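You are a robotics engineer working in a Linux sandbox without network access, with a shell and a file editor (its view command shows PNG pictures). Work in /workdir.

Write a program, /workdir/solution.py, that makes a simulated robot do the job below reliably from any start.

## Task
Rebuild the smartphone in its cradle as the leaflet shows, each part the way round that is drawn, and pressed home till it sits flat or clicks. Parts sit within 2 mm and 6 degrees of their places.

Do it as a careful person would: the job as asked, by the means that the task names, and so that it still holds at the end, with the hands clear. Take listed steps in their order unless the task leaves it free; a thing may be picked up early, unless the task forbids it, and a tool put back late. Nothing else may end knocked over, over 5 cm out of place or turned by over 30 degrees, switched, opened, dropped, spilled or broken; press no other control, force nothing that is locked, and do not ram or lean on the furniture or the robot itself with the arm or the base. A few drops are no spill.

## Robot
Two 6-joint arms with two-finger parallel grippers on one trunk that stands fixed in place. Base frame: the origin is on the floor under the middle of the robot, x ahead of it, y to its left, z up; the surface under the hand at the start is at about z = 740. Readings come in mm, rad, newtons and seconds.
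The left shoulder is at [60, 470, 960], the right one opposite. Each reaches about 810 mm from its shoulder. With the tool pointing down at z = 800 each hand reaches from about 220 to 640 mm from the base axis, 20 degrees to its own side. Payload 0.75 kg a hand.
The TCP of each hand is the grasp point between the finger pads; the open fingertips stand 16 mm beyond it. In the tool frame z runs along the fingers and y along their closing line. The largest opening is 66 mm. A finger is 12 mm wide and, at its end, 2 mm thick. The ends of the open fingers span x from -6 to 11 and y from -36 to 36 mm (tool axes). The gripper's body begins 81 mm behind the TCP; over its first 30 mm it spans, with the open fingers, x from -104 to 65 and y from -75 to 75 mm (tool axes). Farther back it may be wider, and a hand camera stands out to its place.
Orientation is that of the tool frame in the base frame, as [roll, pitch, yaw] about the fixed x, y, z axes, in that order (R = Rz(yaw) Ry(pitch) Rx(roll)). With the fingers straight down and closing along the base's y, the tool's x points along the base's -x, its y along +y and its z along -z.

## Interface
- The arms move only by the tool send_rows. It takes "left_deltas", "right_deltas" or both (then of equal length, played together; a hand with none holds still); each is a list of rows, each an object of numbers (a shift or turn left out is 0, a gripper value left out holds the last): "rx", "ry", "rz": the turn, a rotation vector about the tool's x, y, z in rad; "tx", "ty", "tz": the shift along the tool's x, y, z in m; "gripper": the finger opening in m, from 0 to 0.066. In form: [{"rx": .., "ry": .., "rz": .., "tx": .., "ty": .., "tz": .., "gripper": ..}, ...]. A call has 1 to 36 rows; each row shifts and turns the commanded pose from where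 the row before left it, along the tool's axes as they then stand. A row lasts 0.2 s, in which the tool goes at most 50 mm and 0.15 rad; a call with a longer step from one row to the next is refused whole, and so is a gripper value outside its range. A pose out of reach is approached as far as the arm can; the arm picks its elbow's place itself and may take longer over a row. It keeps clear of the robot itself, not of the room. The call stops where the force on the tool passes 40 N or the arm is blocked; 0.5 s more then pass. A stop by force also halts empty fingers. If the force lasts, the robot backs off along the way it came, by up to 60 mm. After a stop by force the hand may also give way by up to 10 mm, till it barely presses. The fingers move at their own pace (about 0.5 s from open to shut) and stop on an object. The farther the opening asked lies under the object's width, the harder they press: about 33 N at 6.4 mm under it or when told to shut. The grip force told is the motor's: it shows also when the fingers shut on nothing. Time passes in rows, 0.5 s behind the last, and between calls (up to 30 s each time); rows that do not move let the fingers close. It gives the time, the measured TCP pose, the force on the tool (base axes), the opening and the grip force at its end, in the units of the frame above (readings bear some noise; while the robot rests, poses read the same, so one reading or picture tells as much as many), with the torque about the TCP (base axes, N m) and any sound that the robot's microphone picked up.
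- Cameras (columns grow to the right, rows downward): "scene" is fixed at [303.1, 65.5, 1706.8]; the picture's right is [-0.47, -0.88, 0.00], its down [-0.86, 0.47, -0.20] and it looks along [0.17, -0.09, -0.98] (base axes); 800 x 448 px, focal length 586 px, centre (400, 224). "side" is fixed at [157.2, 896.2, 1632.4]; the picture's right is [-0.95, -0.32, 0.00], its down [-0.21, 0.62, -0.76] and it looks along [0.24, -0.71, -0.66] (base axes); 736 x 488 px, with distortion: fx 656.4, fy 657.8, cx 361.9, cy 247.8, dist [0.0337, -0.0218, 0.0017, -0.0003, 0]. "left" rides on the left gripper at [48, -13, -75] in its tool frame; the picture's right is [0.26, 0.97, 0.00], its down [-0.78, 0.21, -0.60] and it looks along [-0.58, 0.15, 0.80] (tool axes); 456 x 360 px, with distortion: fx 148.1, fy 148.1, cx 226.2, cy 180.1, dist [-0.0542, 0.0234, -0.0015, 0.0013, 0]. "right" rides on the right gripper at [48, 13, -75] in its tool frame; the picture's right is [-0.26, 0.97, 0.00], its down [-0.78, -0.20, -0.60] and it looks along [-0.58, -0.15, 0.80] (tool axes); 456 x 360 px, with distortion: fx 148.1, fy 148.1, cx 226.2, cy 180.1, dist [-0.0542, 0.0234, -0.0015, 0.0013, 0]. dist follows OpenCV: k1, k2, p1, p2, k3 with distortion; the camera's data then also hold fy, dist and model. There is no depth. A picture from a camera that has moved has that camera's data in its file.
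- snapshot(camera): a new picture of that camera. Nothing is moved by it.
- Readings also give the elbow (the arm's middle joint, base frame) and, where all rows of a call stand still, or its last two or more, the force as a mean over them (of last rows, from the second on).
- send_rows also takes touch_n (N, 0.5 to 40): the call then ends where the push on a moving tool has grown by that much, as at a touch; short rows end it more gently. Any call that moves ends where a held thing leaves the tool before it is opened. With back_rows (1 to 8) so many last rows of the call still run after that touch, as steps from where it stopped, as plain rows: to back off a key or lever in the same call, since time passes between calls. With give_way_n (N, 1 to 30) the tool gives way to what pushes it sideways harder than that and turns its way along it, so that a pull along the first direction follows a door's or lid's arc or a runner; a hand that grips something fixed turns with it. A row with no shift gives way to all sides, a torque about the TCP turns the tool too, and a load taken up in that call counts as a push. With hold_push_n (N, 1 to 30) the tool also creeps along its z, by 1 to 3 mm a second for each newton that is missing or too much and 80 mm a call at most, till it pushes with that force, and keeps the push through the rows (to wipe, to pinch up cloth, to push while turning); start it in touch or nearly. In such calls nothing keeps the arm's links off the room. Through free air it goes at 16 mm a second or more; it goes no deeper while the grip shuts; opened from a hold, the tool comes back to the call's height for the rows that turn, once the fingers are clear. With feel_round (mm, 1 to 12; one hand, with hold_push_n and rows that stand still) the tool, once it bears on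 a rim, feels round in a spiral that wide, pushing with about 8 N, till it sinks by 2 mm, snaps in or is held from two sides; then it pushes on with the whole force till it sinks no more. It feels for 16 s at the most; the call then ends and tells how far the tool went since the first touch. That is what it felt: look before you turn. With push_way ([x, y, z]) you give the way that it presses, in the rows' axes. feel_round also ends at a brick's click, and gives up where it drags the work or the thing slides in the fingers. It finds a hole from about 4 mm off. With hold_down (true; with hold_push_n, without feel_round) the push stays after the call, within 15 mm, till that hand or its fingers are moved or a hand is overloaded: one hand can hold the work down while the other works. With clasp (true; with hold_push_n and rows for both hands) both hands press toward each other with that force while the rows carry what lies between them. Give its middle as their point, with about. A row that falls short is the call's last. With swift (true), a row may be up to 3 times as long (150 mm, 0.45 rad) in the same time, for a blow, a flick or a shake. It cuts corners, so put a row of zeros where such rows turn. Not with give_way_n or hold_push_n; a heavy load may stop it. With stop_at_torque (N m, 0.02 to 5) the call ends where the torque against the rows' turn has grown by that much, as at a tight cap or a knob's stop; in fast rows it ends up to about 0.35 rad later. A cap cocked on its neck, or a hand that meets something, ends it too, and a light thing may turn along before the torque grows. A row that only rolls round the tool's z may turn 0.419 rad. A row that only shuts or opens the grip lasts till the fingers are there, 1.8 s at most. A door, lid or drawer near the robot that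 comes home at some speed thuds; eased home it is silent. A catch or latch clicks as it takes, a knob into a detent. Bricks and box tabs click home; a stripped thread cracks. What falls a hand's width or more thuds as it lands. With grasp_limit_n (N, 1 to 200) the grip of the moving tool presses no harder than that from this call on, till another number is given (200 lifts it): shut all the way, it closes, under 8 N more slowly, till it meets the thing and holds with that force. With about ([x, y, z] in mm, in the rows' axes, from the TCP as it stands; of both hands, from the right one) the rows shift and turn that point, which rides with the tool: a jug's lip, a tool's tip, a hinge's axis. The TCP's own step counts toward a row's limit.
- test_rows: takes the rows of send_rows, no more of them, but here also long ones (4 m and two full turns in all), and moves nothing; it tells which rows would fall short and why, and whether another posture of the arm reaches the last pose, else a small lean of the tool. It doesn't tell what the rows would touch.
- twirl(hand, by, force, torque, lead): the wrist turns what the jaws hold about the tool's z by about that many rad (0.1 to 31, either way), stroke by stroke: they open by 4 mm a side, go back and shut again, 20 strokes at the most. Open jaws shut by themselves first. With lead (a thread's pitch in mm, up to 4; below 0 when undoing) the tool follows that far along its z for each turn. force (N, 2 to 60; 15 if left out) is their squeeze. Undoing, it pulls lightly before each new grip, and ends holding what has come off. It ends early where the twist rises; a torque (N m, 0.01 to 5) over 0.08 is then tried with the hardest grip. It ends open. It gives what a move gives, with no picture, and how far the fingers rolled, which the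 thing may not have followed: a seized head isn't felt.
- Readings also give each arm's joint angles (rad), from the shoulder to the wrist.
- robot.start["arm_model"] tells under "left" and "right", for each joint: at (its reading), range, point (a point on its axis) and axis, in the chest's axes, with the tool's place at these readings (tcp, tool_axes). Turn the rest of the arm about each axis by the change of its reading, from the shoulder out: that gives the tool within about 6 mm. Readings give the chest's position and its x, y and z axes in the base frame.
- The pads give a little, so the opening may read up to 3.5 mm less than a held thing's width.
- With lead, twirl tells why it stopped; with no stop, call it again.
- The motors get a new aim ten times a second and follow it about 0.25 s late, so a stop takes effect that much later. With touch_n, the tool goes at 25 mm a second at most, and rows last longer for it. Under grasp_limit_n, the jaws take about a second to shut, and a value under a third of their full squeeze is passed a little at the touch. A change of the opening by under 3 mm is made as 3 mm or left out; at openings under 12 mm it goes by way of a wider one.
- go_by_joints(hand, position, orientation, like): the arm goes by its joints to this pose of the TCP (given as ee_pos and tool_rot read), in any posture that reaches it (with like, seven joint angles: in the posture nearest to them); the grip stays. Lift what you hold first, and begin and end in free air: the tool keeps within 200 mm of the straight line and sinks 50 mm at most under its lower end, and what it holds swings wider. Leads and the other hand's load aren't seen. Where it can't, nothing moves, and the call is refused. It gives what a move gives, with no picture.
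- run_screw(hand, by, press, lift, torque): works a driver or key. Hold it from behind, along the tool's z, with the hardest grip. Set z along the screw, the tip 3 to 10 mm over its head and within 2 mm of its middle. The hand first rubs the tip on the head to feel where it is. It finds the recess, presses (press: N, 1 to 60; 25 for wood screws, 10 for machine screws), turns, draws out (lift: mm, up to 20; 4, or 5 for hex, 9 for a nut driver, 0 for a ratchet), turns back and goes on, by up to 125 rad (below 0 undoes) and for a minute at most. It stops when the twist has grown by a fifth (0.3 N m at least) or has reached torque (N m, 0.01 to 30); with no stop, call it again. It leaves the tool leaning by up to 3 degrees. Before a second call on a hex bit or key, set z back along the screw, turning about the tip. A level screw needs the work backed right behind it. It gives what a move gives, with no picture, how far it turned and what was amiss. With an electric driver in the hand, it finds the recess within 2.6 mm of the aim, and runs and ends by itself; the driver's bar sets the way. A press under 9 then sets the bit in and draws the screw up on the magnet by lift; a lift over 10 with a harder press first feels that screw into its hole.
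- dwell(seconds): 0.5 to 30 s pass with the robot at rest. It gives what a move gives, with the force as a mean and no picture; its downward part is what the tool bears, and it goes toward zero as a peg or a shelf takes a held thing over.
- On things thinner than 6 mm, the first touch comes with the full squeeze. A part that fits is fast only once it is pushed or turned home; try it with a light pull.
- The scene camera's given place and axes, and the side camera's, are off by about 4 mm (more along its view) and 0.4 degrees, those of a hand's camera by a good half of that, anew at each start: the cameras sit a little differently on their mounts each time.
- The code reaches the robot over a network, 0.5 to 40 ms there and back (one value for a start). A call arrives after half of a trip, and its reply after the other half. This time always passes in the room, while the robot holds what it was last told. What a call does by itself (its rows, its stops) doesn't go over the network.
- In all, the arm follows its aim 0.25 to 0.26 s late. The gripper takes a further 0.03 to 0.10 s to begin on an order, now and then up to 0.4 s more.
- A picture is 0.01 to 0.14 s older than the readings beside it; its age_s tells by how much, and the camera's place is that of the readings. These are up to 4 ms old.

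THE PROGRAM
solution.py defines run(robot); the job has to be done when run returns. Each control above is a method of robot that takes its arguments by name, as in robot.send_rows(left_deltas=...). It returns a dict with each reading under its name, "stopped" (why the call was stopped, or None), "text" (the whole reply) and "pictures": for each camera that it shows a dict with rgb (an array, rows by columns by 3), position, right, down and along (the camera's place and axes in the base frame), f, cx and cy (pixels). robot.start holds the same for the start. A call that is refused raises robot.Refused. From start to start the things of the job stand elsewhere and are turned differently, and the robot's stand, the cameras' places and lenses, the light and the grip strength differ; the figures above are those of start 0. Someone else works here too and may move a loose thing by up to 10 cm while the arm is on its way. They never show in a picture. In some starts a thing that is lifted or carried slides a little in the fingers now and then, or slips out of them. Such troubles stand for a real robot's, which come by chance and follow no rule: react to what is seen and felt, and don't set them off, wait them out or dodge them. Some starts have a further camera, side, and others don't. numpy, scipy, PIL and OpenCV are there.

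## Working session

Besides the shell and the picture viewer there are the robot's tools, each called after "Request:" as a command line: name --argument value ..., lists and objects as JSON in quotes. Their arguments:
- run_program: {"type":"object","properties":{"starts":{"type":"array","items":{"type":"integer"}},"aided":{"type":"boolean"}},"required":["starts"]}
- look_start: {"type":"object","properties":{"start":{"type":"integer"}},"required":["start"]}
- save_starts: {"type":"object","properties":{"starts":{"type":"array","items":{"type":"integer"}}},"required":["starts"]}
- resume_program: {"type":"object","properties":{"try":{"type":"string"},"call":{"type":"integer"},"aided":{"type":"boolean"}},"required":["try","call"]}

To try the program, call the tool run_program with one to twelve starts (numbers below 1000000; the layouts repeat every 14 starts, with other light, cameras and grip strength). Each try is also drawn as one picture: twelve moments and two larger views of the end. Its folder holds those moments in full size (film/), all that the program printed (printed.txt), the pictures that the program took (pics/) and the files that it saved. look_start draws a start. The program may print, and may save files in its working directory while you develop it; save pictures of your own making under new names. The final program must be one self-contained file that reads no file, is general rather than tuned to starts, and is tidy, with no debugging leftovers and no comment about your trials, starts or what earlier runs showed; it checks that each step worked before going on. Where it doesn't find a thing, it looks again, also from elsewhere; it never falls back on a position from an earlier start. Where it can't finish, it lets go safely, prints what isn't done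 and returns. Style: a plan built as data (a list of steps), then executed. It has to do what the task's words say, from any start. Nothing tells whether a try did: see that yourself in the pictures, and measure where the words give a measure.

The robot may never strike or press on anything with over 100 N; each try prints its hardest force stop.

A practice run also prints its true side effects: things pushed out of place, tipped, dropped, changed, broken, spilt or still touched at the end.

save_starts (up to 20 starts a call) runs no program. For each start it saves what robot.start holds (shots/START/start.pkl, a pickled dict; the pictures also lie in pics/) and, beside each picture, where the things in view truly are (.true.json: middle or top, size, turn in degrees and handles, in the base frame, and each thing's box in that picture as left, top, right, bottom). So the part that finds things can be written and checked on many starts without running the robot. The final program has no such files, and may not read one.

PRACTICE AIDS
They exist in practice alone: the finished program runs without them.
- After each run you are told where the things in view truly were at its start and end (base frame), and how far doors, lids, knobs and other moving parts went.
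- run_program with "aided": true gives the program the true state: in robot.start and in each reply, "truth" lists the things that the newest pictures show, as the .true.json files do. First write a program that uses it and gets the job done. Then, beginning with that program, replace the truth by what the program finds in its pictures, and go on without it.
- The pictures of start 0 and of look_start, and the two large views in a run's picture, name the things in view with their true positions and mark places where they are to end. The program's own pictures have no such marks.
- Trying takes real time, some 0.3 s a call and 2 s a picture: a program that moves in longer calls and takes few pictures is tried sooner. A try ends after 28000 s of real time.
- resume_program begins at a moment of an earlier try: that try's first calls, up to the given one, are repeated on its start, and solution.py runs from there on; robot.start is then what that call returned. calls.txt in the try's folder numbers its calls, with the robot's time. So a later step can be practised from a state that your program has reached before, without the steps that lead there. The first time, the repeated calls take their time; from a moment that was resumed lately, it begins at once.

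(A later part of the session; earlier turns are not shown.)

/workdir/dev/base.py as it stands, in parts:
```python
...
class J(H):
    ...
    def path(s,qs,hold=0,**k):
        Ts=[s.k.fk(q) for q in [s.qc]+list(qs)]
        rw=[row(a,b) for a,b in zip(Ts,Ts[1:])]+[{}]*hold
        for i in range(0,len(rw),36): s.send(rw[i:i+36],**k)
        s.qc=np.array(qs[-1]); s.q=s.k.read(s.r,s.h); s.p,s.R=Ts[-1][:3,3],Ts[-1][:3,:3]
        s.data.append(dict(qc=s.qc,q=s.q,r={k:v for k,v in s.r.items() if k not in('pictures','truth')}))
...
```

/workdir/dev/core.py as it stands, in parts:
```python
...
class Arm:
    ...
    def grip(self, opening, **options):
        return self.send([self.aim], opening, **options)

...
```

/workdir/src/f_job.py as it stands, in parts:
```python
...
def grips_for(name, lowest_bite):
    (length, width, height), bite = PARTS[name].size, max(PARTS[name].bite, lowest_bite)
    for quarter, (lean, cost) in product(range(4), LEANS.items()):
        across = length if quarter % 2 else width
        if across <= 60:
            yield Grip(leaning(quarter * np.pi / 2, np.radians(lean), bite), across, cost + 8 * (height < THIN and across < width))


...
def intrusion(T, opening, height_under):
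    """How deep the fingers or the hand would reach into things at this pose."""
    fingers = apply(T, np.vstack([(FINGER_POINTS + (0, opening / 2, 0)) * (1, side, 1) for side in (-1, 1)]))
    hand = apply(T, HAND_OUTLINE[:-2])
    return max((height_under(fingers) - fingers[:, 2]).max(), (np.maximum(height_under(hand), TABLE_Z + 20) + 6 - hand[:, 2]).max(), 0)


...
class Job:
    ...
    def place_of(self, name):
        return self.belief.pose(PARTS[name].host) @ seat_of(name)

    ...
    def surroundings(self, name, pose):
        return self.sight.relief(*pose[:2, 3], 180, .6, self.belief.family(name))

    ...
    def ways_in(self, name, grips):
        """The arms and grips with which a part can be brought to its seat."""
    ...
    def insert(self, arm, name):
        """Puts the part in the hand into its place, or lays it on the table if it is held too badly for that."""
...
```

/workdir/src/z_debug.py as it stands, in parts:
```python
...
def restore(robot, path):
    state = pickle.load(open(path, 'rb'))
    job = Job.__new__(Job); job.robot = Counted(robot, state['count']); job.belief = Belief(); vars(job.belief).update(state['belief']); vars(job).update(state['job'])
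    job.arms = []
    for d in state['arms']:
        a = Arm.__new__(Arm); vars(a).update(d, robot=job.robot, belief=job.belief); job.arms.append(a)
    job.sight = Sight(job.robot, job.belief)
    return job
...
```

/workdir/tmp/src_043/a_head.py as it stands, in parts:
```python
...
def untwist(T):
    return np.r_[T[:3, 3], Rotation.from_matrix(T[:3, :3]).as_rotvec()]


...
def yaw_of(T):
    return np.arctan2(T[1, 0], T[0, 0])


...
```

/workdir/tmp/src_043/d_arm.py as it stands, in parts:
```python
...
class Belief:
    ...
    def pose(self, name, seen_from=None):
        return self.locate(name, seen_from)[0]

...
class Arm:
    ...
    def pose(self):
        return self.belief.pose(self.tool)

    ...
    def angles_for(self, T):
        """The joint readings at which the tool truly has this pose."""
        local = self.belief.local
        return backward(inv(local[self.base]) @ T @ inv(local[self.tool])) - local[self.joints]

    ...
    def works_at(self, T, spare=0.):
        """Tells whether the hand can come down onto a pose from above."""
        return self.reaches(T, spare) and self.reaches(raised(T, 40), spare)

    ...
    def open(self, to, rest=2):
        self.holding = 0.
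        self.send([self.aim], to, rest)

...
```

```bash
cd /workdir; cat src/c_match.py src/z_debug.py; cat build.py; cat tmp/sum.py
```

```text
# ------------------------------------------------------------------------------------------------ matching

RGB_TO_YCC = np.array([[.299, .587, .114], [-.169, -.331, .5], [.5, -.419, -.081]], np.float32) * 1.7
HUE_WEIGHTS = np.float32([1, 2, 2])


def colour_of(paint):
    name, _, side = paint.partition('|')
    return RGB_TO_YCC @ np.array(PAINTS.get(name, (0, 0, 0)), np.float32) * (.72 if side else 1)


def smooth(image, sigma):
    return cv2.GaussianBlur(image, (0, 0), sigma)


def grow(mask, by):
    return cv2.dilate(mask.astype(np.uint8), cv2.getStructuringElement(cv2.MORPH_ELLIPSE, (2 * by + 1,) * 2)) > 0


def raster(bodies, x0, y0, pitch, width, height):
    """Draws (shape, pose in the camera) pairs on a grid of the plane z = 1.

    Returns each pixel's face number, its inverse depth, and the paint and body number of each face."""
    xs = (x0 + pitch * np.arange(width)).astype(np.float32)
    ys = (y0 + pitch * np.arange(height)).astype(np.float32)
    near, face = np.zeros((height, width), np.float32), np.zeros((height, width), np.int16)
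    drawn = [(UNKNOWN, -1)]
    for body, (shape, T) in enumerate(bodies):
        corners, normals, first = apply(T, shape.corners), shape.normals @ T[:3, :3].T, shape.first[:-1]
        offsets = np.sum(normals * corners[first], 1)
        cells = (corners[:, :2] / np.maximum(corners[:, 2:], 1e-3) - (x0, y0)) / pitch
        low = np.clip(np.ceil(np.minimum.reduceat(cells, first)), 0, (width, height)).astype(int)
        high = np.clip(np.floor(np.maximum.reduceat(cells, first)) + 1, 0, (width, height)).astype(int)
        behind = np.minimum.reduceat(corners[:, 2], first) < 1
        low[behind], high[behind] = 0, (width, height)
        edges = np.cross(corners[shape.next], corners)
        edges[np.abs(edges[:, 0]) < 1e-9, 0] = 1e-9
        slope, start, is_left = -edges[:, 1:2] / edges[:, :1], -edges[:, 2:] / edges[:, :1], edges[:, :1] > 0
        planes = (normals / np.minimum(offsets, -1e-3)[:, None]).astype(np.float32)
        facing = (offsets < -1e-3) & (high > low).all(1) & (np.maximum.reduceat(corners[:, 2], first) > 1)
        for f in np.flatnonzero(facing):
            ring = slice(shape.first[f], shape.first[f + 1])
            box = slice(low[f, 1], high[f, 1]), slice(low[f, 0], high[f, 0])
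            x, y = xs[box[1]], ys[box[0]]
            cut = slope[ring] * y + start[ring]
            left = np.where(is_left[ring], cut, -1e9).max(0).astype(np.float32)[:, None]
            right = np.where(is_left[ring], 1e9, cut).min(0).astype(np.float32)[:, None]
            nearness = (planes[f, 1] * y + planes[f, 2])[:, None] + planes[f, 0] * x
            front = (x >= left) & (x <= right) & (nearness > near[box])
            np.copyto(near[box], nearness, where=front)
            np.copyto(face[box], len(drawn), where=front)
            drawn.append((shape.paints[f], body))
    return face, near, drawn


def from_above(bodies, x, y, half, pitch):
    """The paints, and each pixel's paint number and height, in a square around (x, y); columns run along x, rows along y."""
    size, distance, level = 2 * int(half / pitch) + 1, 15000., apply(bodies[0][1], bodies[0][0].corners[0])[2]
    view, corner = inv(pose_of(np.diag([1., -1, -1]), (x, y, level + distance))), -(size // 2) * pitch / distance
    face, near, drawn = raster([(shape, view @ T) for shape, T in bodies], corner, corner, pitch / distance, size, size)
    paints, numbers = np.unique([paint.partition('|')[0] for paint, _ in drawn], return_inverse=True)
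    return paints, numbers[face[::-1]], level + distance - 1 / np.maximum(near[::-1], .5 / distance)


class Picture:
    def __init__(self, taken, blur=.7):
        self.image = taken['rgb'].astype(np.float32) @ RGB_TO_YCC.T
        self.focal = np.array([taken['f'], taken.get('fy', taken['f'])])
        self.centre = np.array([taken['cx'], taken['cy']])
        self.size = np.array(self.image.shape[1::-1])
        self.distortion = taken.get('dist', (0, 0, 0, 0, 0))
        U, _, V = np.linalg.svd(np.array([taken['right'], taken['down'], taken['along']], float).T)
        self.pose = pose_of(U @ V, taken['position'])
        self.blur, self.levels = blur, {}

    def sample(self, points, step):
        """The colours at which points in the camera's axes show, smoothed for a step in pixels, and which are in view."""
        if step not in self.levels:
            self.levels[step] = smooth(self.image, .8 * np.sqrt(step * step - 1)) if step > 1 else self.image
        x, y = (points[:, :2] / np.maximum(points[:, 2:], 1)).T
        k1, k2, p1, p2, _ = self.distortion
        r2 = np.minimum(x * x + y * y, 6)
        gain = 1 + r2 * (k1 + k2 * r2)
        u = self.focal[0] * (x * gain + 2 * p1 * x * y + p2 * (r2 + 2 * x * x)) + self.centre[0]
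        v = self.focal[1] * (y * gain + p1 * (r2 + 2 * y * y) + 2 * p2 * x * y) + self.centre[1]
        inside = (u > 1) & (u < self.size[0] - 2) & (v > 1) & (v < self.size[1] - 2)
        u, v = (np.resize(a.astype(np.float32), (len(points) // 256 + 1, 256)) for a in (u, v))
        colours = cv2.remap(self.levels[step], u, v, cv2.INTER_CUBIC, borderMode=cv2.BORDER_REPLICATE)
        return colours.reshape(-1, 3)[:len(points)], inside


class Template:
    """The models as the camera should see them, kept for a band of pixels along the edges of the moving ones."""

    def __init__(self, picture, moving, still, step):
        self.picture, self.step, self.empty = picture, step, True
        self.pitch = pitch = step / picture.focal[0]
        corners = np.vstack([apply(T, shape.corners) for shape, T in moving])
        seen = corners[:, :2] / np.maximum(corners[:, 2:], 5)
        self.low = low = np.maximum(seen.min(0) - 6 * pitch, -picture.centre / picture.focal)
        high = np.minimum(seen.max(0) + 6 * pitch, (picture.size - picture.centre) / picture.focal)
        width, height = np.ceil((high - low) / pitch).astype(int)
        self.size = height, width
        if min(self.size) < 8:
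            return
        fine, blur = (3, picture.blur) if step == 1 else (2, .8)
        face, near, drawn = raster(moving + still, *(low - pitch * (fine - 1) / (2 * fine)), pitch / fine, width * fine, height * fine)
        drawn = [(UNKNOWN if step == 1 and paint.startswith(SHADOWY) else paint, body) for paint, body in drawn]
        paints = [UNKNOWN] + sorted({paint for paint, _ in drawn} - {UNKNOWN})
        label = np.array([paints.index(paint) for paint, _ in drawn], np.uint8)[face]
        mine = np.array([0 <= body < len(moving) for _, body in drawn])[face]

        def pooled(mask):
            return cv2.resize(mask.view(np.uint8) * 255, (width, height), interpolation=cv2.INTER_AREA) > 0

        square, reach = np.ones((3, 3), np.uint8), int(1.5 + 1.5 * blur)
        own = cv2.dilate(near * mine, square)
        edges = pooled((cv2.dilate(label, square) != cv2.erode(label, square)) & (own > 0))
        known = ~grow(pooled((label == 0) | ~mine & (own > 0) & (near > own * 1.012)), reach)
        known[[0, 1, -2, -1]] = known[:, [0, 1, -2, -1]] = False
        band = grow(edges, reach + 2) & known
        self.at, self.core = np.nonzero(band), grow(edges, reach)[band]
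        if self.core.sum() < 20:
            return
        self.empty, count = False, len(self.core)
        own, mine = (layer[fine // 2::fine, fine // 2::fine] for layer in (own, mine))
        self.label, self.palette = label[fine // 2::fine, fine // 2::fine], np.array([colour_of(p) for p in paints])  #D
        self.mine = mine[band]
        nearness = np.where(mine, cv2.dilate(own, square), cv2.dilate(own, np.ones((2 * reach + 5,) * 2, np.uint8)))[band]
        self.points = np.c_[low[0] + pitch * self.at[1], low[1] + pitch * self.at[0], np.ones(count)] / np.maximum(nearness, 1e-4)[:, None]
        slot = np.full(self.size, -1)
        slot[band] = np.arange(count)
        beside = (slot[self.at[0] + dy, self.at[1] + dx] for dy, dx in ((0, 1), (0, -1), (1, 0), (-1, 0)))
        self.beside = [np.where(other < 0, slot[band], other) for other in beside]
        shares, colours = [], []
        self.kept = []  #D
        for number, box in enumerate(ndimage.find_objects(label), 1):
            if box is None:
                continue
            y, x = (slice(max(b.start // fine - reach - 2, 0), min(b.stop // fine + reach + 3, n)) for b, n in zip(box, self.size))
            rows = slot[y, x]
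            if rows.max() >= 0:
                patch = (label[y.start * fine:y.stop * fine, x.start * fine:x.stop * fine] == number).astype(np.float32)
                patch = smooth(cv2.resize(patch, rows.shape[::-1], interpolation=cv2.INTER_AREA), blur)
                shares.append(np.zeros((2, count), np.float32))
                shares[-1][:, rows[rows >= 0]] = patch[rows >= 0], (smooth(patch, .9) if step == 1 else patch)[rows >= 0]
                colours.append(colour_of(paints[number]))
                self.kept.append(paints[number])  #D
        self.bright_share, self.hue_share = np.stack(shares, 2)
        self.colours = self.nominal = np.array(colours)
        self.trust = np.ones(count, np.float32)

    def painted(self, colours):
        return np.hstack([self.bright_share @ colours[:, :1], self.hue_share @ colours[:, 1:]])

    def gradients(self, values):
        east, west, south, north = (values[other] for other in self.beside)
        return (east - west) / 2, (south - north) / 2, east + west + south + north - 4 * values

    def around(self, values, sigma):
        sheet = np.zeros(self.size + values.shape[1:], np.float32)
        sheet[self.at] = values
        box = (int(2.4 * sigma) | 1,) * 2
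        return (smooth(sheet, sigma) if sigma < 2 else cv2.blur(cv2.blur(sheet, box), box))[self.at]

    def explain(self, shift, freedom):
        """What is left of the picture once light and paints are fitted, with the moving bodies shifted."""
        image, self.inside = self.picture.sample(apply(shift, self.points), self.step)
        weight = self.inside * (self.trust + .02)
        sums = self.around(np.c_[weight * image[:, 0], weight * (self.bright_share @ self.colours[:, 0])], 5) + 1e-2
        shade = sums[:, 0] / sums[:, 1]
        level = (weight @ image[:, 0] + 1) / (weight @ (self.bright_share @ self.nominal[:, 0]) + 1)
        image /= (np.clip(shade * (weight.sum() + 1e-6) / (weight @ shade + 1e-6), .3, 3) * level)[:, None]
        if freedom:
            ridge, fitted = 1.5 / freedom, []
            for share, channels in ((self.bright_share, slice(0, 1)), (self.hue_share, slice(1, 3))):
                weighted = (share * weight[:, None]).T
                fitted.append(np.linalg.solve(weighted @ share + ridge * np.eye(len(weighted)),
                                              weighted @ image[:, channels] + ridge * self.nominal[:, channels]))
            self.colours = np.hstack(fitted).astype(np.float32)
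        self.image, self.model = image, self.painted(self.colours)
        return image - self.model

    def normal_equations(self, shift, anchor, freedom, scale):
        """Least squares for a further shift, counted in the axes of anchor."""
        rest = self.explain(shift, freedom)
        gx, gy, bend = self.gradients(self.model)
        slope = (gx * gx + gy * gy).sum(1)
        use = self.core & self.inside & (slope > 12)
        bend = bend[:, 0] * use
        self.softer = float((self.trust * bend) @ rest[:, 0] / ((self.trust * bend) @ bend + 1e3))
        rest[:, 0] -= self.softer * bend
        local = self.around(np.c_[(rest * rest).sum(1), slope], .8)
        self.trust = (1 / (1 + local[:, 0] / (3 * scale ** 2 + .5 * local[:, 1]))).astype(np.float32)
        points, weight, gx, gy, rest = self.points[use], self.trust[use] / (1 + slope[use] / 2500), gx[use], gy[use], rest[use]
        flows = []
        for axis in (0, 1):
            way = np.zeros_like(points)
            way[:, axis], way[:, 2] = 1, -points[:, axis] / points[:, 2]
            way /= self.pitch * points[:, 2:]
            flows.append(np.hstack([way @ anchor[:3, :3], np.cross(points - anchor[:3, 3], way) @ anchor[:3, :3]]))
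        U, V = flows
        self.last = use, weight, U, V, gx, gy, rest  #D
        xx, xy, yy = ((weight * (a * b).sum(1))[:, None] for a, b in ((gx, gx), (gx, gy), (gy, gy)))
        noise = 8 * max(weight @ (rest * rest).sum(1) / (weight.sum() + 1e-6), 30)
        return ((U.T @ (xx * U + xy * V) + V.T @ (xy * U + yy * V)) / noise,
                -(U.T @ (weight * (gx * rest).sum(1)) + V.T @ (weight * (gy * rest).sum(1))) / noise)

    def likeness(self):
        """How well the fine structure of the picture goes with that of the model, from -1 to 1."""
        if self.empty:
            return 0.
        inside = self.inside[:, None].astype(np.float32)
        weight = self.around(inside[:, 0], 2.5)[:, None] + 1e-3
        a, b = ((layer - self.around(layer * inside, 2.5) / weight) * inside * self.core[:, None] * HUE_WEIGHTS
                for layer in (self.image, self.painted(.2 * self.nominal + .8 * self.colours)))
        return float((a * b).sum() / np.sqrt((a * a).sum() * (b * b).sum() + 1e-6))

    def support(self):
        """The share of the model's edges that the picture shows too, in the colours they should have."""
        if self.empty:
            return 0.
        seen, drawn = (np.hstack(self.gradients(layer * HUE_WEIGHTS)[:2]) for layer in (self.image, self.painted(self.nominal)))
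        power = (drawn * drawn).sum(1)
        weight = self.core * self.inside * power / (power + 60)
        return float(weight @ (2 * (seen * drawn).sum(1) / ((seen * seen).sum(1) + power + 1e-3)) / (weight.sum() + 5))


def align(picture, moving, still, anchor, prior, steps):
    """Shifts the moving bodies, as one, till they match the picture; all poses are in the camera's axes.

    Returns the shift in the axes of anchor, the information that the picture gives on it, and the last template."""
    stiffness, shift, information = np.linalg.inv(prior), np.eye(4), np.zeros((6, 6))
    for step in steps:
        now, further = anchor @ shift, np.eye(4)
        template = Template(picture, [(shape, now @ inv(anchor) @ T) for shape, T in moving], still, step)
        for i in range(0 if template.empty else 9):
            freedom, scale = (1 if i else .05, 8) if step == 1 else (.03 * (i > 2), 16)
            information, pull = template.normal_equations(now @ further @ inv(now), now, freedom, scale)
            change = np.linalg.solve(information + stiffness, pull - stiffness @ untwist(shift @ further))
            further = further @ twist(change)
            if i > 1 and change @ information @ change < .1:
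                break
        shift = shift @ further
    return untwist(shift), information, template
# ---- development harness
import traceback, io
LOG, PANELS, VERBOSE, TRACE = [], [], 1, open('trace.txt', 'w') if os.path.basename(os.getcwd()) not in ('workdir', 'src') else io.StringIO()
def note(*a, level=1):
    print(*a, file=TRACE, flush=True)
    if level <= VERBOSE: print(*a)
def log_picture(sight, arm, taken):
    b = sight.belief
    LOG.append(dict(tag=str(arm.time), cam=arm.hand, pic=taken, read=arm.reply, opening=arm.opening, blur=arm.blur, parents=dict(b.parent),
                    poses={n: b.pose(n, arm.camera) for n in b.local}, world=b.pose(arm.camera)))
    note(f'  picture {len(LOG) - 1} t={arm.time}', level=2)
def panel(tpl, scale):
    if tpl.empty: return np.zeros((20, 60, 3), np.uint8)
    B = np.linalg.inv(RGB_TO_YCC).T; h, w = tpl.size
    x, y = np.meshgrid(tpl.low[0] + tpl.pitch * np.arange(w), tpl.low[1] + tpl.pitch * np.arange(h))
    raw = tpl.picture.sample(np.c_[x.ravel(), y.ravel(), np.ones(h * w)] * 100, 1)[0].reshape(h, w, 3) @ B
    mod = tpl.palette[tpl.label] @ B; mod[tpl.at] = tpl.model @ B
    return np.hstack([cv2.resize(np.clip(a, 0, 255).astype(np.uint8)[::-1, ::-1, ::-1], None, fx=scale, fy=scale, interpolation=cv2.INTER_CUBIC) for a in (raw, mod)])
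def log_match(arm, name, tpl, finding, likeness, support):
    import dbg
    J, prior, shift, information = finding
    note(f'   see {arm.hand[0]} {name:15s} like {likeness:.2f} sup {support:.2f} shift', shift[:3], (shift[3:] * 1e3).round(), 'chi %.1f' % np.sqrt(shift @ np.linalg.solve(prior, shift)), 'blur %.2f' % arm.blur,
         level=1 if likeness < .6 or support < .35 else 2)
    if name in PARTS and (max(tpl.size) < 130 or name in ('back cover',) or likeness < .6) or likeness < .6:
        PANELS.append(dbg.label(panel(tpl, 1 if max(tpl.size) > 130 else 2), f'{len(LOG) - 1} {name[:6]} {likeness:.2f} {support:.2f}'))
class Counted:
    def __init__(self, robot, count=0): self._robot, self.count, self.start, self.Refused, self.truth = robot, count, robot.start, robot.Refused, None
    def __getattr__(self, name):
        def call(**k):
            self.count += 1
            r = getattr(self._robot, name)(**k)
            if r.get('truth'): self.truth = r['truth']
            return r
        return call
def checkpoint(job, tag):
    robot = job.robot
    state = dict(belief=vars(job.belief), arms=[{k: v for k, v in vars(a).items() if k not in ('robot', 'belief')} for a in job.arms],
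                 job={k: v for k, v in vars(job).items() if k not in ('robot', 'belief', 'arms', 'sight')}, count=robot.count)
    pickle.dump(state, open(f'ck_{robot.count}.pkl', 'wb'))
    told = ''
    for t in robot.truth or []:
        if t['name'].replace('flat ', '').startswith(tag.partition(' ')[2]): told = f"truth {t['centre']} yaw {t['yaw']} tilt {t['tilt']} {t['foot_top_z']}"
    note('CK', robot.count, tag, 't=%.0f' % max(a.time for a in job.arms), told, level=1 if tag.startswith(('held', 'placed')) else 0)
    if tag == STOP: raise KeyboardInterrupt
def restore(robot, path):
    state = pickle.load(open(path, 'rb'))
    job = Job.__new__(Job); job.robot = Counted(robot, state['count']); job.belief = Belief(); vars(job.belief).update(state['belief']); vars(job).update(state['job'])
    job.arms = []
    for d in state['arms']:
        a = Arm.__new__(Arm); vars(a).update(d, robot=job.robot, belief=job.belief); job.arms.append(a)
    job.sight = Sight(job.robot, job.belief)
    return job
def experiment(job):
    for job.step in range(getattr(job, 'step', 0), len(PLAN)):
        action, *names = PLAN[job.step]
        if action is Job.survey and 'module mat' in job.belief.local: continue
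        action(job, *names)
        if action is Job.survey:
            for n in ('cradle', *MATS, 'back cover'): note(n, untwist(job.belief.pose(n)) * (1, 1, 1, 57.3, 57.3, 57.3), level=1)
            checkpoint(job, 'survey')
    job.withdraw()
    note('FINISHED', level=-1)
RESUME = STOP = None
def run(robot):
    import dbg
    t0 = time.process_time()
    job = restore(robot, RESUME) if RESUME else Job(Counted(robot))
    try: experiment(job)
    except KeyboardInterrupt: pass
    except Exception: note(traceback.format_exc()[-700:], level=-1)
    finally:
        pickle.dump(LOG, open('log.pkl', 'wb'))
        for i in range(0, len(PANELS), 40): cv2.imwrite(f'fits{i // 40}.png', dbg.sheet(PANELS[i:i + 40]))
        note('END calls', job.robot.count, 'pictures', len(LOG), 'cpu %.0f' % (time.process_time() - t0), level=-1)
"""python3 build.py [debug] [resume=runs/X/ck_N.pkl] [stop='done battery'] [exp=file] [v=1] [out=solution.py]"""
import sys,glob,re
args=dict(a.partition('=')[::2] for a in sys.argv[1:])
files=sorted(glob.glob('/workdir/src/[a-y]_*.py'))
text='\n\n'.join(open(f).read() for f in files)
if 'debug' in args:
    text+='\n\n'+open('/workdir/src/z_debug.py').read()
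    if 'resume' in args: text+=f"\nRESUME={('/workdir/'+args['resume'])!r}\n"
    if 'stop' in args: text+=f"\nSTOP={args['stop']!r}\n"
    if 'v' in args: text+=f"\nVERBOSE={args['v']}\n"
    if 'exp' in args: text+='\n'+open(args['exp']).read()
else:
    text=''.join(l for l in text.splitlines(True) if not l.rstrip().endswith('#D'))
    text=re.sub(r'\n\n\n(?=    )','\n\n',text)
open(args.get('out','/workdir/solution.py'),'w').write(text)
compile(text,'solution','exec')
import sys,re
# compact story of a run: one line per part
for run in sys.argv[1:]:
    print('==',run); line=''
    for l in open(f'/workdir/runs/{run}/trace.txt'):
        w=l.split()
        if l.startswith('LEG'):
            m=re.match(r'LEG (.*) (left|right) cost (\S+) heading (\S+) lean (\S+) (to|tilt) \[(.*)\]',l)
            if not line: line=m[1][:9]+':'
            line+=f" {m[2][0]}{m[4]}/{m[5]}"+('>' if m[6]=='to' else 't%d'%max(map(float,m[7].split())))
        elif 'INSPECT' in l:
            m=re.search(r'INSPECT (.*) (\d) \[(.*)\] misfit \[(.*)\]',l); a,b=map(float,m[4].split())
            if not line: line='  ?'
            line+=(f" {m[1][:3]}" if line.startswith('  ?') else '')+f" ({a:.1f},{b:.1f})"+('' if m[2]=='3' else 's'+m[2])
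        elif 'DRAWN' in l:
            a=max(map(float,re.search(r'worst \[(.*)\]',l)[1].split()),key=abs); line+=f" D{a:.1f}"+('' if ' True ' in l else '?')
        elif 'HOVER' in l:
            m=re.search(r'(\d+) lift (\S+)',l); line+=f" H{m[1]}/{m[2]}"
        elif 'PRESSED' in l: line+=f" P{w[-2]}{'+' if w[-1]=='True' else '-'}"
        elif l.startswith('CK') and ' placed ' in l and 'truth' in l:
            m=re.search(r'yaw (\S+) tilt (\d+)',l)
            if abs(float(m[1])+90)>4 or int(m[2])>0: line+=f"[y{float(m[1])+90:.0f} t{m[2]}]"
        elif l.startswith('CK') and ' done ' in l:
            if line and not (line.startswith('  ?') and all(float(a)<1.1 and float(b)<1 for a,b in re.findall(r'\((\S+),([^)]+)\)',line))): print(line,'@'+w[1])
            line=''
        elif l.startswith('CK') and ' dropped ' in l: line+=' DROP@'+w[1]
        elif l.startswith('FOUND') and line: line+=' found'
        elif l.startswith('SHIFTED'): line+=' SHIFT'
        elif l.startswith('NEWS') and 'snap' not in l and 'so far' not in l[:40]: line+=' <'+re.sub(r"NEWS \S+ \[.|(left|right) hand|in row \d+",'',l)[:34].strip()+'>'
        elif l.startswith('   shut'):
            d=float(w[-3])-float(w[-1])
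            if not -2.2<d<1: line+=f' MISS{d:.0f}'
        elif l.startswith(('FINISHED','END')): line+=' '+l.strip()
    print(line)
```

```bash
cd /workdir; ls runs | tail -12; python3 tmp/sum.py 043_start20 043_start26 043_start27 043_start18 | cut -c1-260; cat tmp/pr.py | head -30; cat dev/offline.py | head -40
```

```text
040_start23
041_start23
042_start23
043_start15
043_start18
043_start19
043_start20
043_start21
043_start24
043_start26
043_start27
044_start18
== 043_start20
screen fr: l0/28t0 H1/0.0 (0.2,0.1) @43
earpiece: r0/28> l0/28t0 D-0.5 (0.2,0.0) @102
wide came: r0/28> l0/36t0 H3/0.0 (0.2,1.3) P12+ (0.2,0.4) @175
main came: r0/28> l0/36t0 H2/0.0 (0.3,1.2) P7+ (0.2,-0.1) @233
vibration: r0/28t0 D0.9 D0.3 (1.2,1.8)[y-5 t12] l0/28t0 D-0.6 (0.6,-0.1) @318
loudspeak: r90/36t0 D-1.5 D-1.6 D0.5 (0.2,0.2) @380
charging : r90/36t0 H9/0.0 (0.5,1.4) P12+ (0.5,0.4) @440
main boar: l0/28t0 D-0.4 (0.5,0.5) @484
card read: r0/28> l0/36t0 H0/0.0 (0.4,1.6) P7+ (0.4,0.4) @548
chip shie: r0/28> l0/28t0 H3/0.0 (0.2,1.3) P7+ (0.3,0.0) @617
battery: l-90/28t0 D-0.8 <heard: pop']> (0.2,0.5) @662
 P17+ (0.8,-0.0) @682
speaker c: r0/36t4 H2/0.0 (0.6,1.2) P17+ (0.3,-0.2) @737
  ? mai (6.3,4.5) car (0.3,0.9) chi (0.7,1.5) l2/52> l0/28t0 D0.5 mai (0.9,-0.2) @800
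 P17- (0.4,0.8) P17- (0.4,0.9) P22- (0.4,1.1) l0/36t0 H5/0.0 (0.3,2.0)[y6 t2] P17- (0.4,2.0) P17- (0.6,1.9) P22- (0.6,1.6) l-90/44t0 H2/0.0 (0.5,1.2)[y8 t2] P17- (0.7,1.3) P17- (0.7,1.2) P22- (0.9,1.3) l-90/44t0 H0/0.0 (0.4,0.9)[y12 t14] P17- (0.8,0.1) P17- (0
 P17- (0.9,0.7) P17- (0.6,0.5) P22- (0.8,0.3) @1134
board cov: r0/28> <stopped  (): the held thing left t> DROP@1146 found r0/28> MISS-55 r0/28> r0/28> l0/36t0 H2/0.0 (0.7,1.5)[y0 t1] <heard: pop']> P17- (0.7,1.5) <heard: pop']> P17- (0.7,1.4) <heard: pop']> P17- (0.6,1.2) l0/36t0 H3/0.0 (0.8,1.3)[y0 t1] <heard
== 043_start26
screen fr: l0/28t0 H0/0.0 (0.3,0.3) @36
earpiece: r0/28> l0/28t0 D-0.2 (0.4,0.3) @84
wide came: r0/28> l0/36t0 H1/0.0 (0.6,1.5) P12+ (0.3,0.2) @148
main came: r0/28> l0/36t0 H3/0.0 (0.2,1.0) P12+ (0.3,-0.0) @211
vibration: r0/28t0 D0.4 (0.2,0.1) @251
loudspeak: r90/36t0 D0.2 (0.2,0.3) @288
charging : r90/36t0 H4/0.0 (0.3,1.5) P12+ (0.4,0.4) @333
main boar: l0/28t0 D-6.0 D-8.0 D-5.9 SHIFT l0/28t0 D-0.6 (0.3,0.1) @436
card read: r0/28> l0/36t0 H2/0.0 (0.4,1.7) P7+ (0.4,0.7) @496
chip shie: r0/28> l0/28t0 H2/0.0 (0.2,1.3) P12+ (0.3,0.0) @562
battery: l-90/28t0 D-8.6 D-0.3 (0.1,0.5) @617
speaker c: r0/36t4 SHIFT l0/28t0 H4/0.0 (0.5,1.3) P17+ (0.6,-0.3) @691
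board cov: l0/36t0 H0/0.0 (0.3,1.3) P17+ (0.1,0.5) @738
  ? ear (1.7,0.6) END calls 750 pictures 177 cpu 69
== 043_start27
screen fr: l0/28t0 H0/0.0 (0.5,0.3) @36
earpiece: r0/28> l0/28t6 D0.6 (0.6,0.6) @89
wide came: r0/28> l0/36t0 H0/0.0 (0.5,1.1) P7+ (0.4,0.2) @144
main came: r0/28> l0/36t0 found l0/36t0 H2/0.0 (0.6,0.9) P12+ (0.4,0.0) @208
vibration: r0/28t0 D-1.0 (4.0,2.3)[y-14 t8] l0/28t0 D0.6 (0.2,0.1) @281
loudspeak: r90/36t0 D0.3 (0.1,0.4) @318
charging : r90/36t0 H0/0.0 (0.4,1.6) P17- (0.5,1.3) P12+ (0.4,0.4) @376
main boar: l0/36t0 D-0.2 (0.4,0.1) @416
card read: r0/28> l0/36t0 H0/0.0 (0.6,1.7) P7+ (0.5,0.4) @474
chip shie: r0/28> l0/28t0 H7/0.0 (3.2,0.8)[y-1 t2] l0/28t0 MISS8 l0/28t0 H1/0.0 (1.0,0.4)[y-7 t2] P12+ (0.5,-0.7) @594
  ? mai (5.7,2.0) l0/28t0 D-0.6 mai (0.2,0.1) @631
battery: l-90/28t0 D-0.3 (0.1,0.2) @665
speaker c: r0/36t6 SHIFT l0/28t0 H0/0.0 (0.3,0.9) P17+ (0.2,-0.4) @740
board cov: r0/28> l0/36t0 H0/0.0 (0.7,0.9) P17+ (0.7,0.2) @807
back cove: l180/28> l0/28t0 H10/0.0 (0.7,-0.0) P17+ (0.7,-1.1) @890
 FINISHED END calls 891 pictures 211 cpu 83
== 043_start18
screen fr: l0/36t4 H2/0.0 (0.3,0.3) @39
earpiece: r0/28t10 D0.2 (0.2,0.4) @74
wide came: r0/36t16 H2/0.0 (0.5,1.2) P17+ (0.4,0.5) @116
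main came: r0/28> l0/36t10 H0/0.0 (0.3,1.0) P12+ (0.5,0.1) @172
vibration: r0/28t0 D0.6 (0.6,0.3) @214
loudspeak: r0/28t0 D-0.3 (0.3,0.1) @245
charging : r0/28t0 H6/0.0 (0.2,1.6) P12+ (0.2,0.4) @290
main boar: l0/36t10 D-1.1 (1.5,1.8)[y-1 t3] END calls 331 pictures 82 cpu 33
import sys,re,glob
rows=[]
for f in sorted(g for a in sys.argv[1:] for g in glob.glob(f'/workdir/runs/{a}*/trace.txt')):
    last={}; pushes=[]
    for l in open(f):
        m=re.search(r'INSPECT (.*) (\d) \[(.*)\] misfit',l)
        if m: last[m[1]]=list(map(float,m[3].split()))
        m=re.search(r'push (\d+) \[(.*?)\] F',l)
        if m: pushes.append(list(map(float,m[2].split())))
        m=re.search(r'PRESSED (.*) (\d+) (\w+)',l)
        if m:
            o=last[m[1]]; p=pushes[min(1,len(pushes)-1)]
            rows.append((m[1],f"{f.split('/')[-2][:3]}_{f.split('/')[-2][9:]:3s} {m[2]:>2s}{'+' if m[3]=='True' else '-'} off {o[0]:5.1f} {o[1]:5.1f} {o[2]:4.1f} y{o[5]*.0573:3.0f} tip {-p[0]:5.1f} {-p[1]:5.1f}")); pushes=[]
for n in ('wide camera','main camera','charging socket','card reader','chip shield'):
    print(n); r=[b for a,b in rows if a==n]
    for i in range(0,len(r),2): print('  ',' | '.join(r[i:i+2]))
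import sys,os,subprocess
subprocess.run('python3 /workdir/build.py debug out=/workdir/tmp/sol.py v=0',shell=True,check=True)
sys.path.insert(0,'/workdir/tmp')
import sol; from sol import *
class FakeArm:
    def __init__(s,l): s.hand=l['cam']; s.tool=s.hand+' tool'; s.camera=s.hand+' camera'; s.opening=l['opening']; s.blur=l['blur']
def scene(l,drop=(),cam=spread(.5,.5,.003,.003)):
    b=Belief(); arm=FakeArm(l)
    b.put(arm.camera,None,l['world'],cam); b.put(arm.tool,arm.camera,l['poses'][arm.tool],spread(.01,.01,1e-4,1e-4))
    for n,T in l['poses'].items():
        if n in SHAPES and n not in drop:
            p=l['parents'][n]; p=p if p in SHAPES or p==arm.tool else None
            b.put(n,p,inv(l['poses'][p])@T if p else l['world']@T,spread(.3,.2,.003,.003))
    return Sight(None,b),arm,Picture(l['pic'],arm.blur)
```

```bash
cd /workdir; cat > tmp/q1.py <<'E'
import sys; sys.path.insert(0,'/workdir/dev')
from offline import *
class R: 
    start=None; Refused=Exception
for run,ck in (('043_start20',617),('043_start26',562),('043_start27',631),('043_start24',None),('043_start15',None)):
    import glob,re
    if ck is None:
        ck=[int(l.split()[1]) for l in open(f'runs/{run}/trace.txt') if l.startswith('CK') and 'done chip' in l][0]
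    job=restore(R,f'runs/{run}/ck_{ck}.pkl')
    name='battery'
    here=job.belief.pose(name); print(run,'battery at',untwist(here)[[0,1,2,5]],'place',job.place_of(name)[:3,3])
    hu=job.surroundings(name,here)
    grips=list(grips_for(name,-np.inf))
    for leg in sorted(job.ways_in(name,grips),key=lambda l:l.cost)[:9]:
        T=here@leg.grip.pose
        print('  ',leg.arm.hand,'%.1f'%leg.cost,round(np.degrees(yaw_of(leg.grip.pose))),round(np.degrees(np.arcsin(leg.grip.pose[2,0]))),'pick',leg.arm.works_at(T,.015),'%.1f'%intrusion(T,min(leg.grip.across+4,66),hu),leg.arm.angles_for(T))
E
python3 tmp/q1.py
```

```text
043_start20 battery at [422.62 297.16 753.21  -0.2 ] place [526.78  38.8  762.63]
   left 0.0 0 28 pick False 0.0 [-0.54  0.39  2.3   1.7   0.12  1.15]
   left 0.5 0 36 pick False 0.0 [-0.57  0.41  2.39  2.49  0.29  0.34]
   left 1.0 0 20 pick False 0.0 [-0.51  0.4   2.2   0.51  0.2   2.36]
   left 2.0 -90 28 pick True 0.0 [-0.2   0.54  1.96 -0.67  0.76 -1.06]
   left 2.7 -90 36 pick True 0.0 [-0.13  0.59  1.95 -0.81  0.84 -0.88]
   left 2.9 -90 20 pick True 0.0 [-0.27  0.51  1.96 -0.49  0.69 -1.27]
   left 5.0 0 44 pick False 1.3 [-0.6   0.46  2.45  2.67  0.53  0.11]
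   left 7.0 0 10 pick True 0.0 [-0.48  0.43  2.07  0.16  0.44  2.73]
   left 7.3 -90 44 pick True 1.0 [-0.07  0.65  1.93 -0.92  0.95 -0.75]
043_start26 battery at [404.94 348.9  752.7   -0.17] place [532.14  55.31 762.49]
   left 0.0 0 28 pick False 0.0 [-0.38  0.33  2.42  2.16  0.13  0.8 ]
   left 0.5 0 36 pick False 0.0 [-0.41  0.36  2.5   2.63  0.36  0.3 ]
   left 1.0 0 20 pick False 0.0 [-0.36  0.33  2.32  0.35  0.16  2.62]
   left 2.0 -90 28 pick True 0.0 [-0.05  0.5   2.05 -0.8   0.79 -0.79]
   left 2.7 -90 36 pick True 0.0 [ 0.02  0.55  2.03 -0.93  0.89 -0.63]
   left 2.9 -90 20 pick True 0.0 [-0.13  0.46  2.06 -0.64  0.71 -1.  ]
   left 5.0 0 44 pick False 1.7 [-0.43  0.42  2.57  2.72  0.63  0.17]
   left 7.0 0 10 pick False 0.0 [-0.34  0.37  2.19 -0.01  0.42  3.  ]
   left 7.4 -90 44 pick True 1.9 [ 0.08  0.61  2.   -1.02  1.   -0.51]
043_start27 battery at [434.23 350.44 753.05  -0.16] place [531.71  40.54 762.35]
   left 0.0 0 28 pick False 0.0 [-0.38  0.37  2.35  2.16  0.09  0.93]
   left 0.5 0 36 pick False 0.0 [-0.4   0.39  2.44  2.79  0.31  0.28]
   left 1.0 0 20 pick False 0.0 [-0.36  0.37  2.25  0.41  0.17  2.69]
   left 2.0 -90 28 pick True 0.0 [-0.07  0.54  1.96 -0.62  0.81 -0.87]
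   left 2.7 -90 36 pick True 0.0 [-0.    0.59  1.94 -0.75  0.91 -0.72]
   left 2.9 -90 20 pick True 0.0 [-0.14  0.51  1.97 -0.46  0.74 -1.06]
   left 5.0 0 44 pick False 1.3 [-0.42  0.45  2.51  2.9   0.57  0.14]
   left 7.0 0 10 pick False 0.0 [-0.34  0.41  2.12  0.13  0.43  2.98]
   left 7.4 -90 44 pick True 1.4 [ 0.06  0.66  1.91 -0.84  1.02 -0.6 ]
043_start24 battery at [394.1  245.27 753.04   0.36] place [532.77  46.64 762.7 ]
   left 0.0 0 28 pick True 0.0 [-0.81  0.47  2.11  0.88  0.56  1.14]
   left 0.5 0 36 pick True 0.0 [-0.88  0.5   2.14  1.14  0.64  0.84]
   left 1.0 0 20 pick True 0.0 [-0.74  0.45  2.07  0.58  0.54  1.49]
   left 2.0 -90 28 pick True 0.0 [-0.4   0.42  2.21 -1.19  0.37 -1.31]
   left 2.7 -90 36 pick True 0.0 [-0.34  0.44  2.28 -1.64  0.45 -0.81]
   left 2.9 -90 20 pick True 0.0 [-0.46  0.42  2.14 -0.67  0.39 -1.86]
   left 5.0 0 44 pick True 1.2 [-0.95  0.55  2.16  1.31  0.75  0.62]
   left 7.0 0 10 pick True 0.0 [-0.66  0.46  2.    0.21  0.6   1.89]
   left 7.4 -90 44 pick True 1.3 [-0.28  0.49  2.32 -1.89  0.61 -0.5 ]
043_start15 battery at [390.23 269.24 752.87  -0.  ] place [530.67  42.7  762.28]
   left 0.0 0 28 pick True 0.0 [-0.72  0.39  2.29  1.35  0.32  1.17]
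   left 0.5 0 36 pick True 0.0 [-0.78  0.42  2.35  1.83  0.44  0.64]
   left 1.0 0 20 pick True 0.0 [-0.67  0.39  2.21  0.71  0.33  1.85]
   left 2.0 -90 28 pick True 0.0 [-0.3   0.46  2.13 -0.9   0.6  -1.08]
   left 2.7 -90 36 pick True 0.0 [-0.23  0.5   2.15 -1.11  0.68 -0.81]
   left 2.9 -90 20 pick True 0.0 [-0.37  0.44  2.1  -0.62  0.56 -1.4 ]
   left 5.0 0 44 pick True 1.6 [-0.84  0.47  2.4   2.06  0.61  0.34]
   left 7.4 -90 44 pick True 1.4 [-0.16  0.55  2.16 -1.26  0.8  -0.61]
   left 7.6 0 10 pick True 0.0 [-0.61  0.42  2.1   0.23  0.49  2.36]
```

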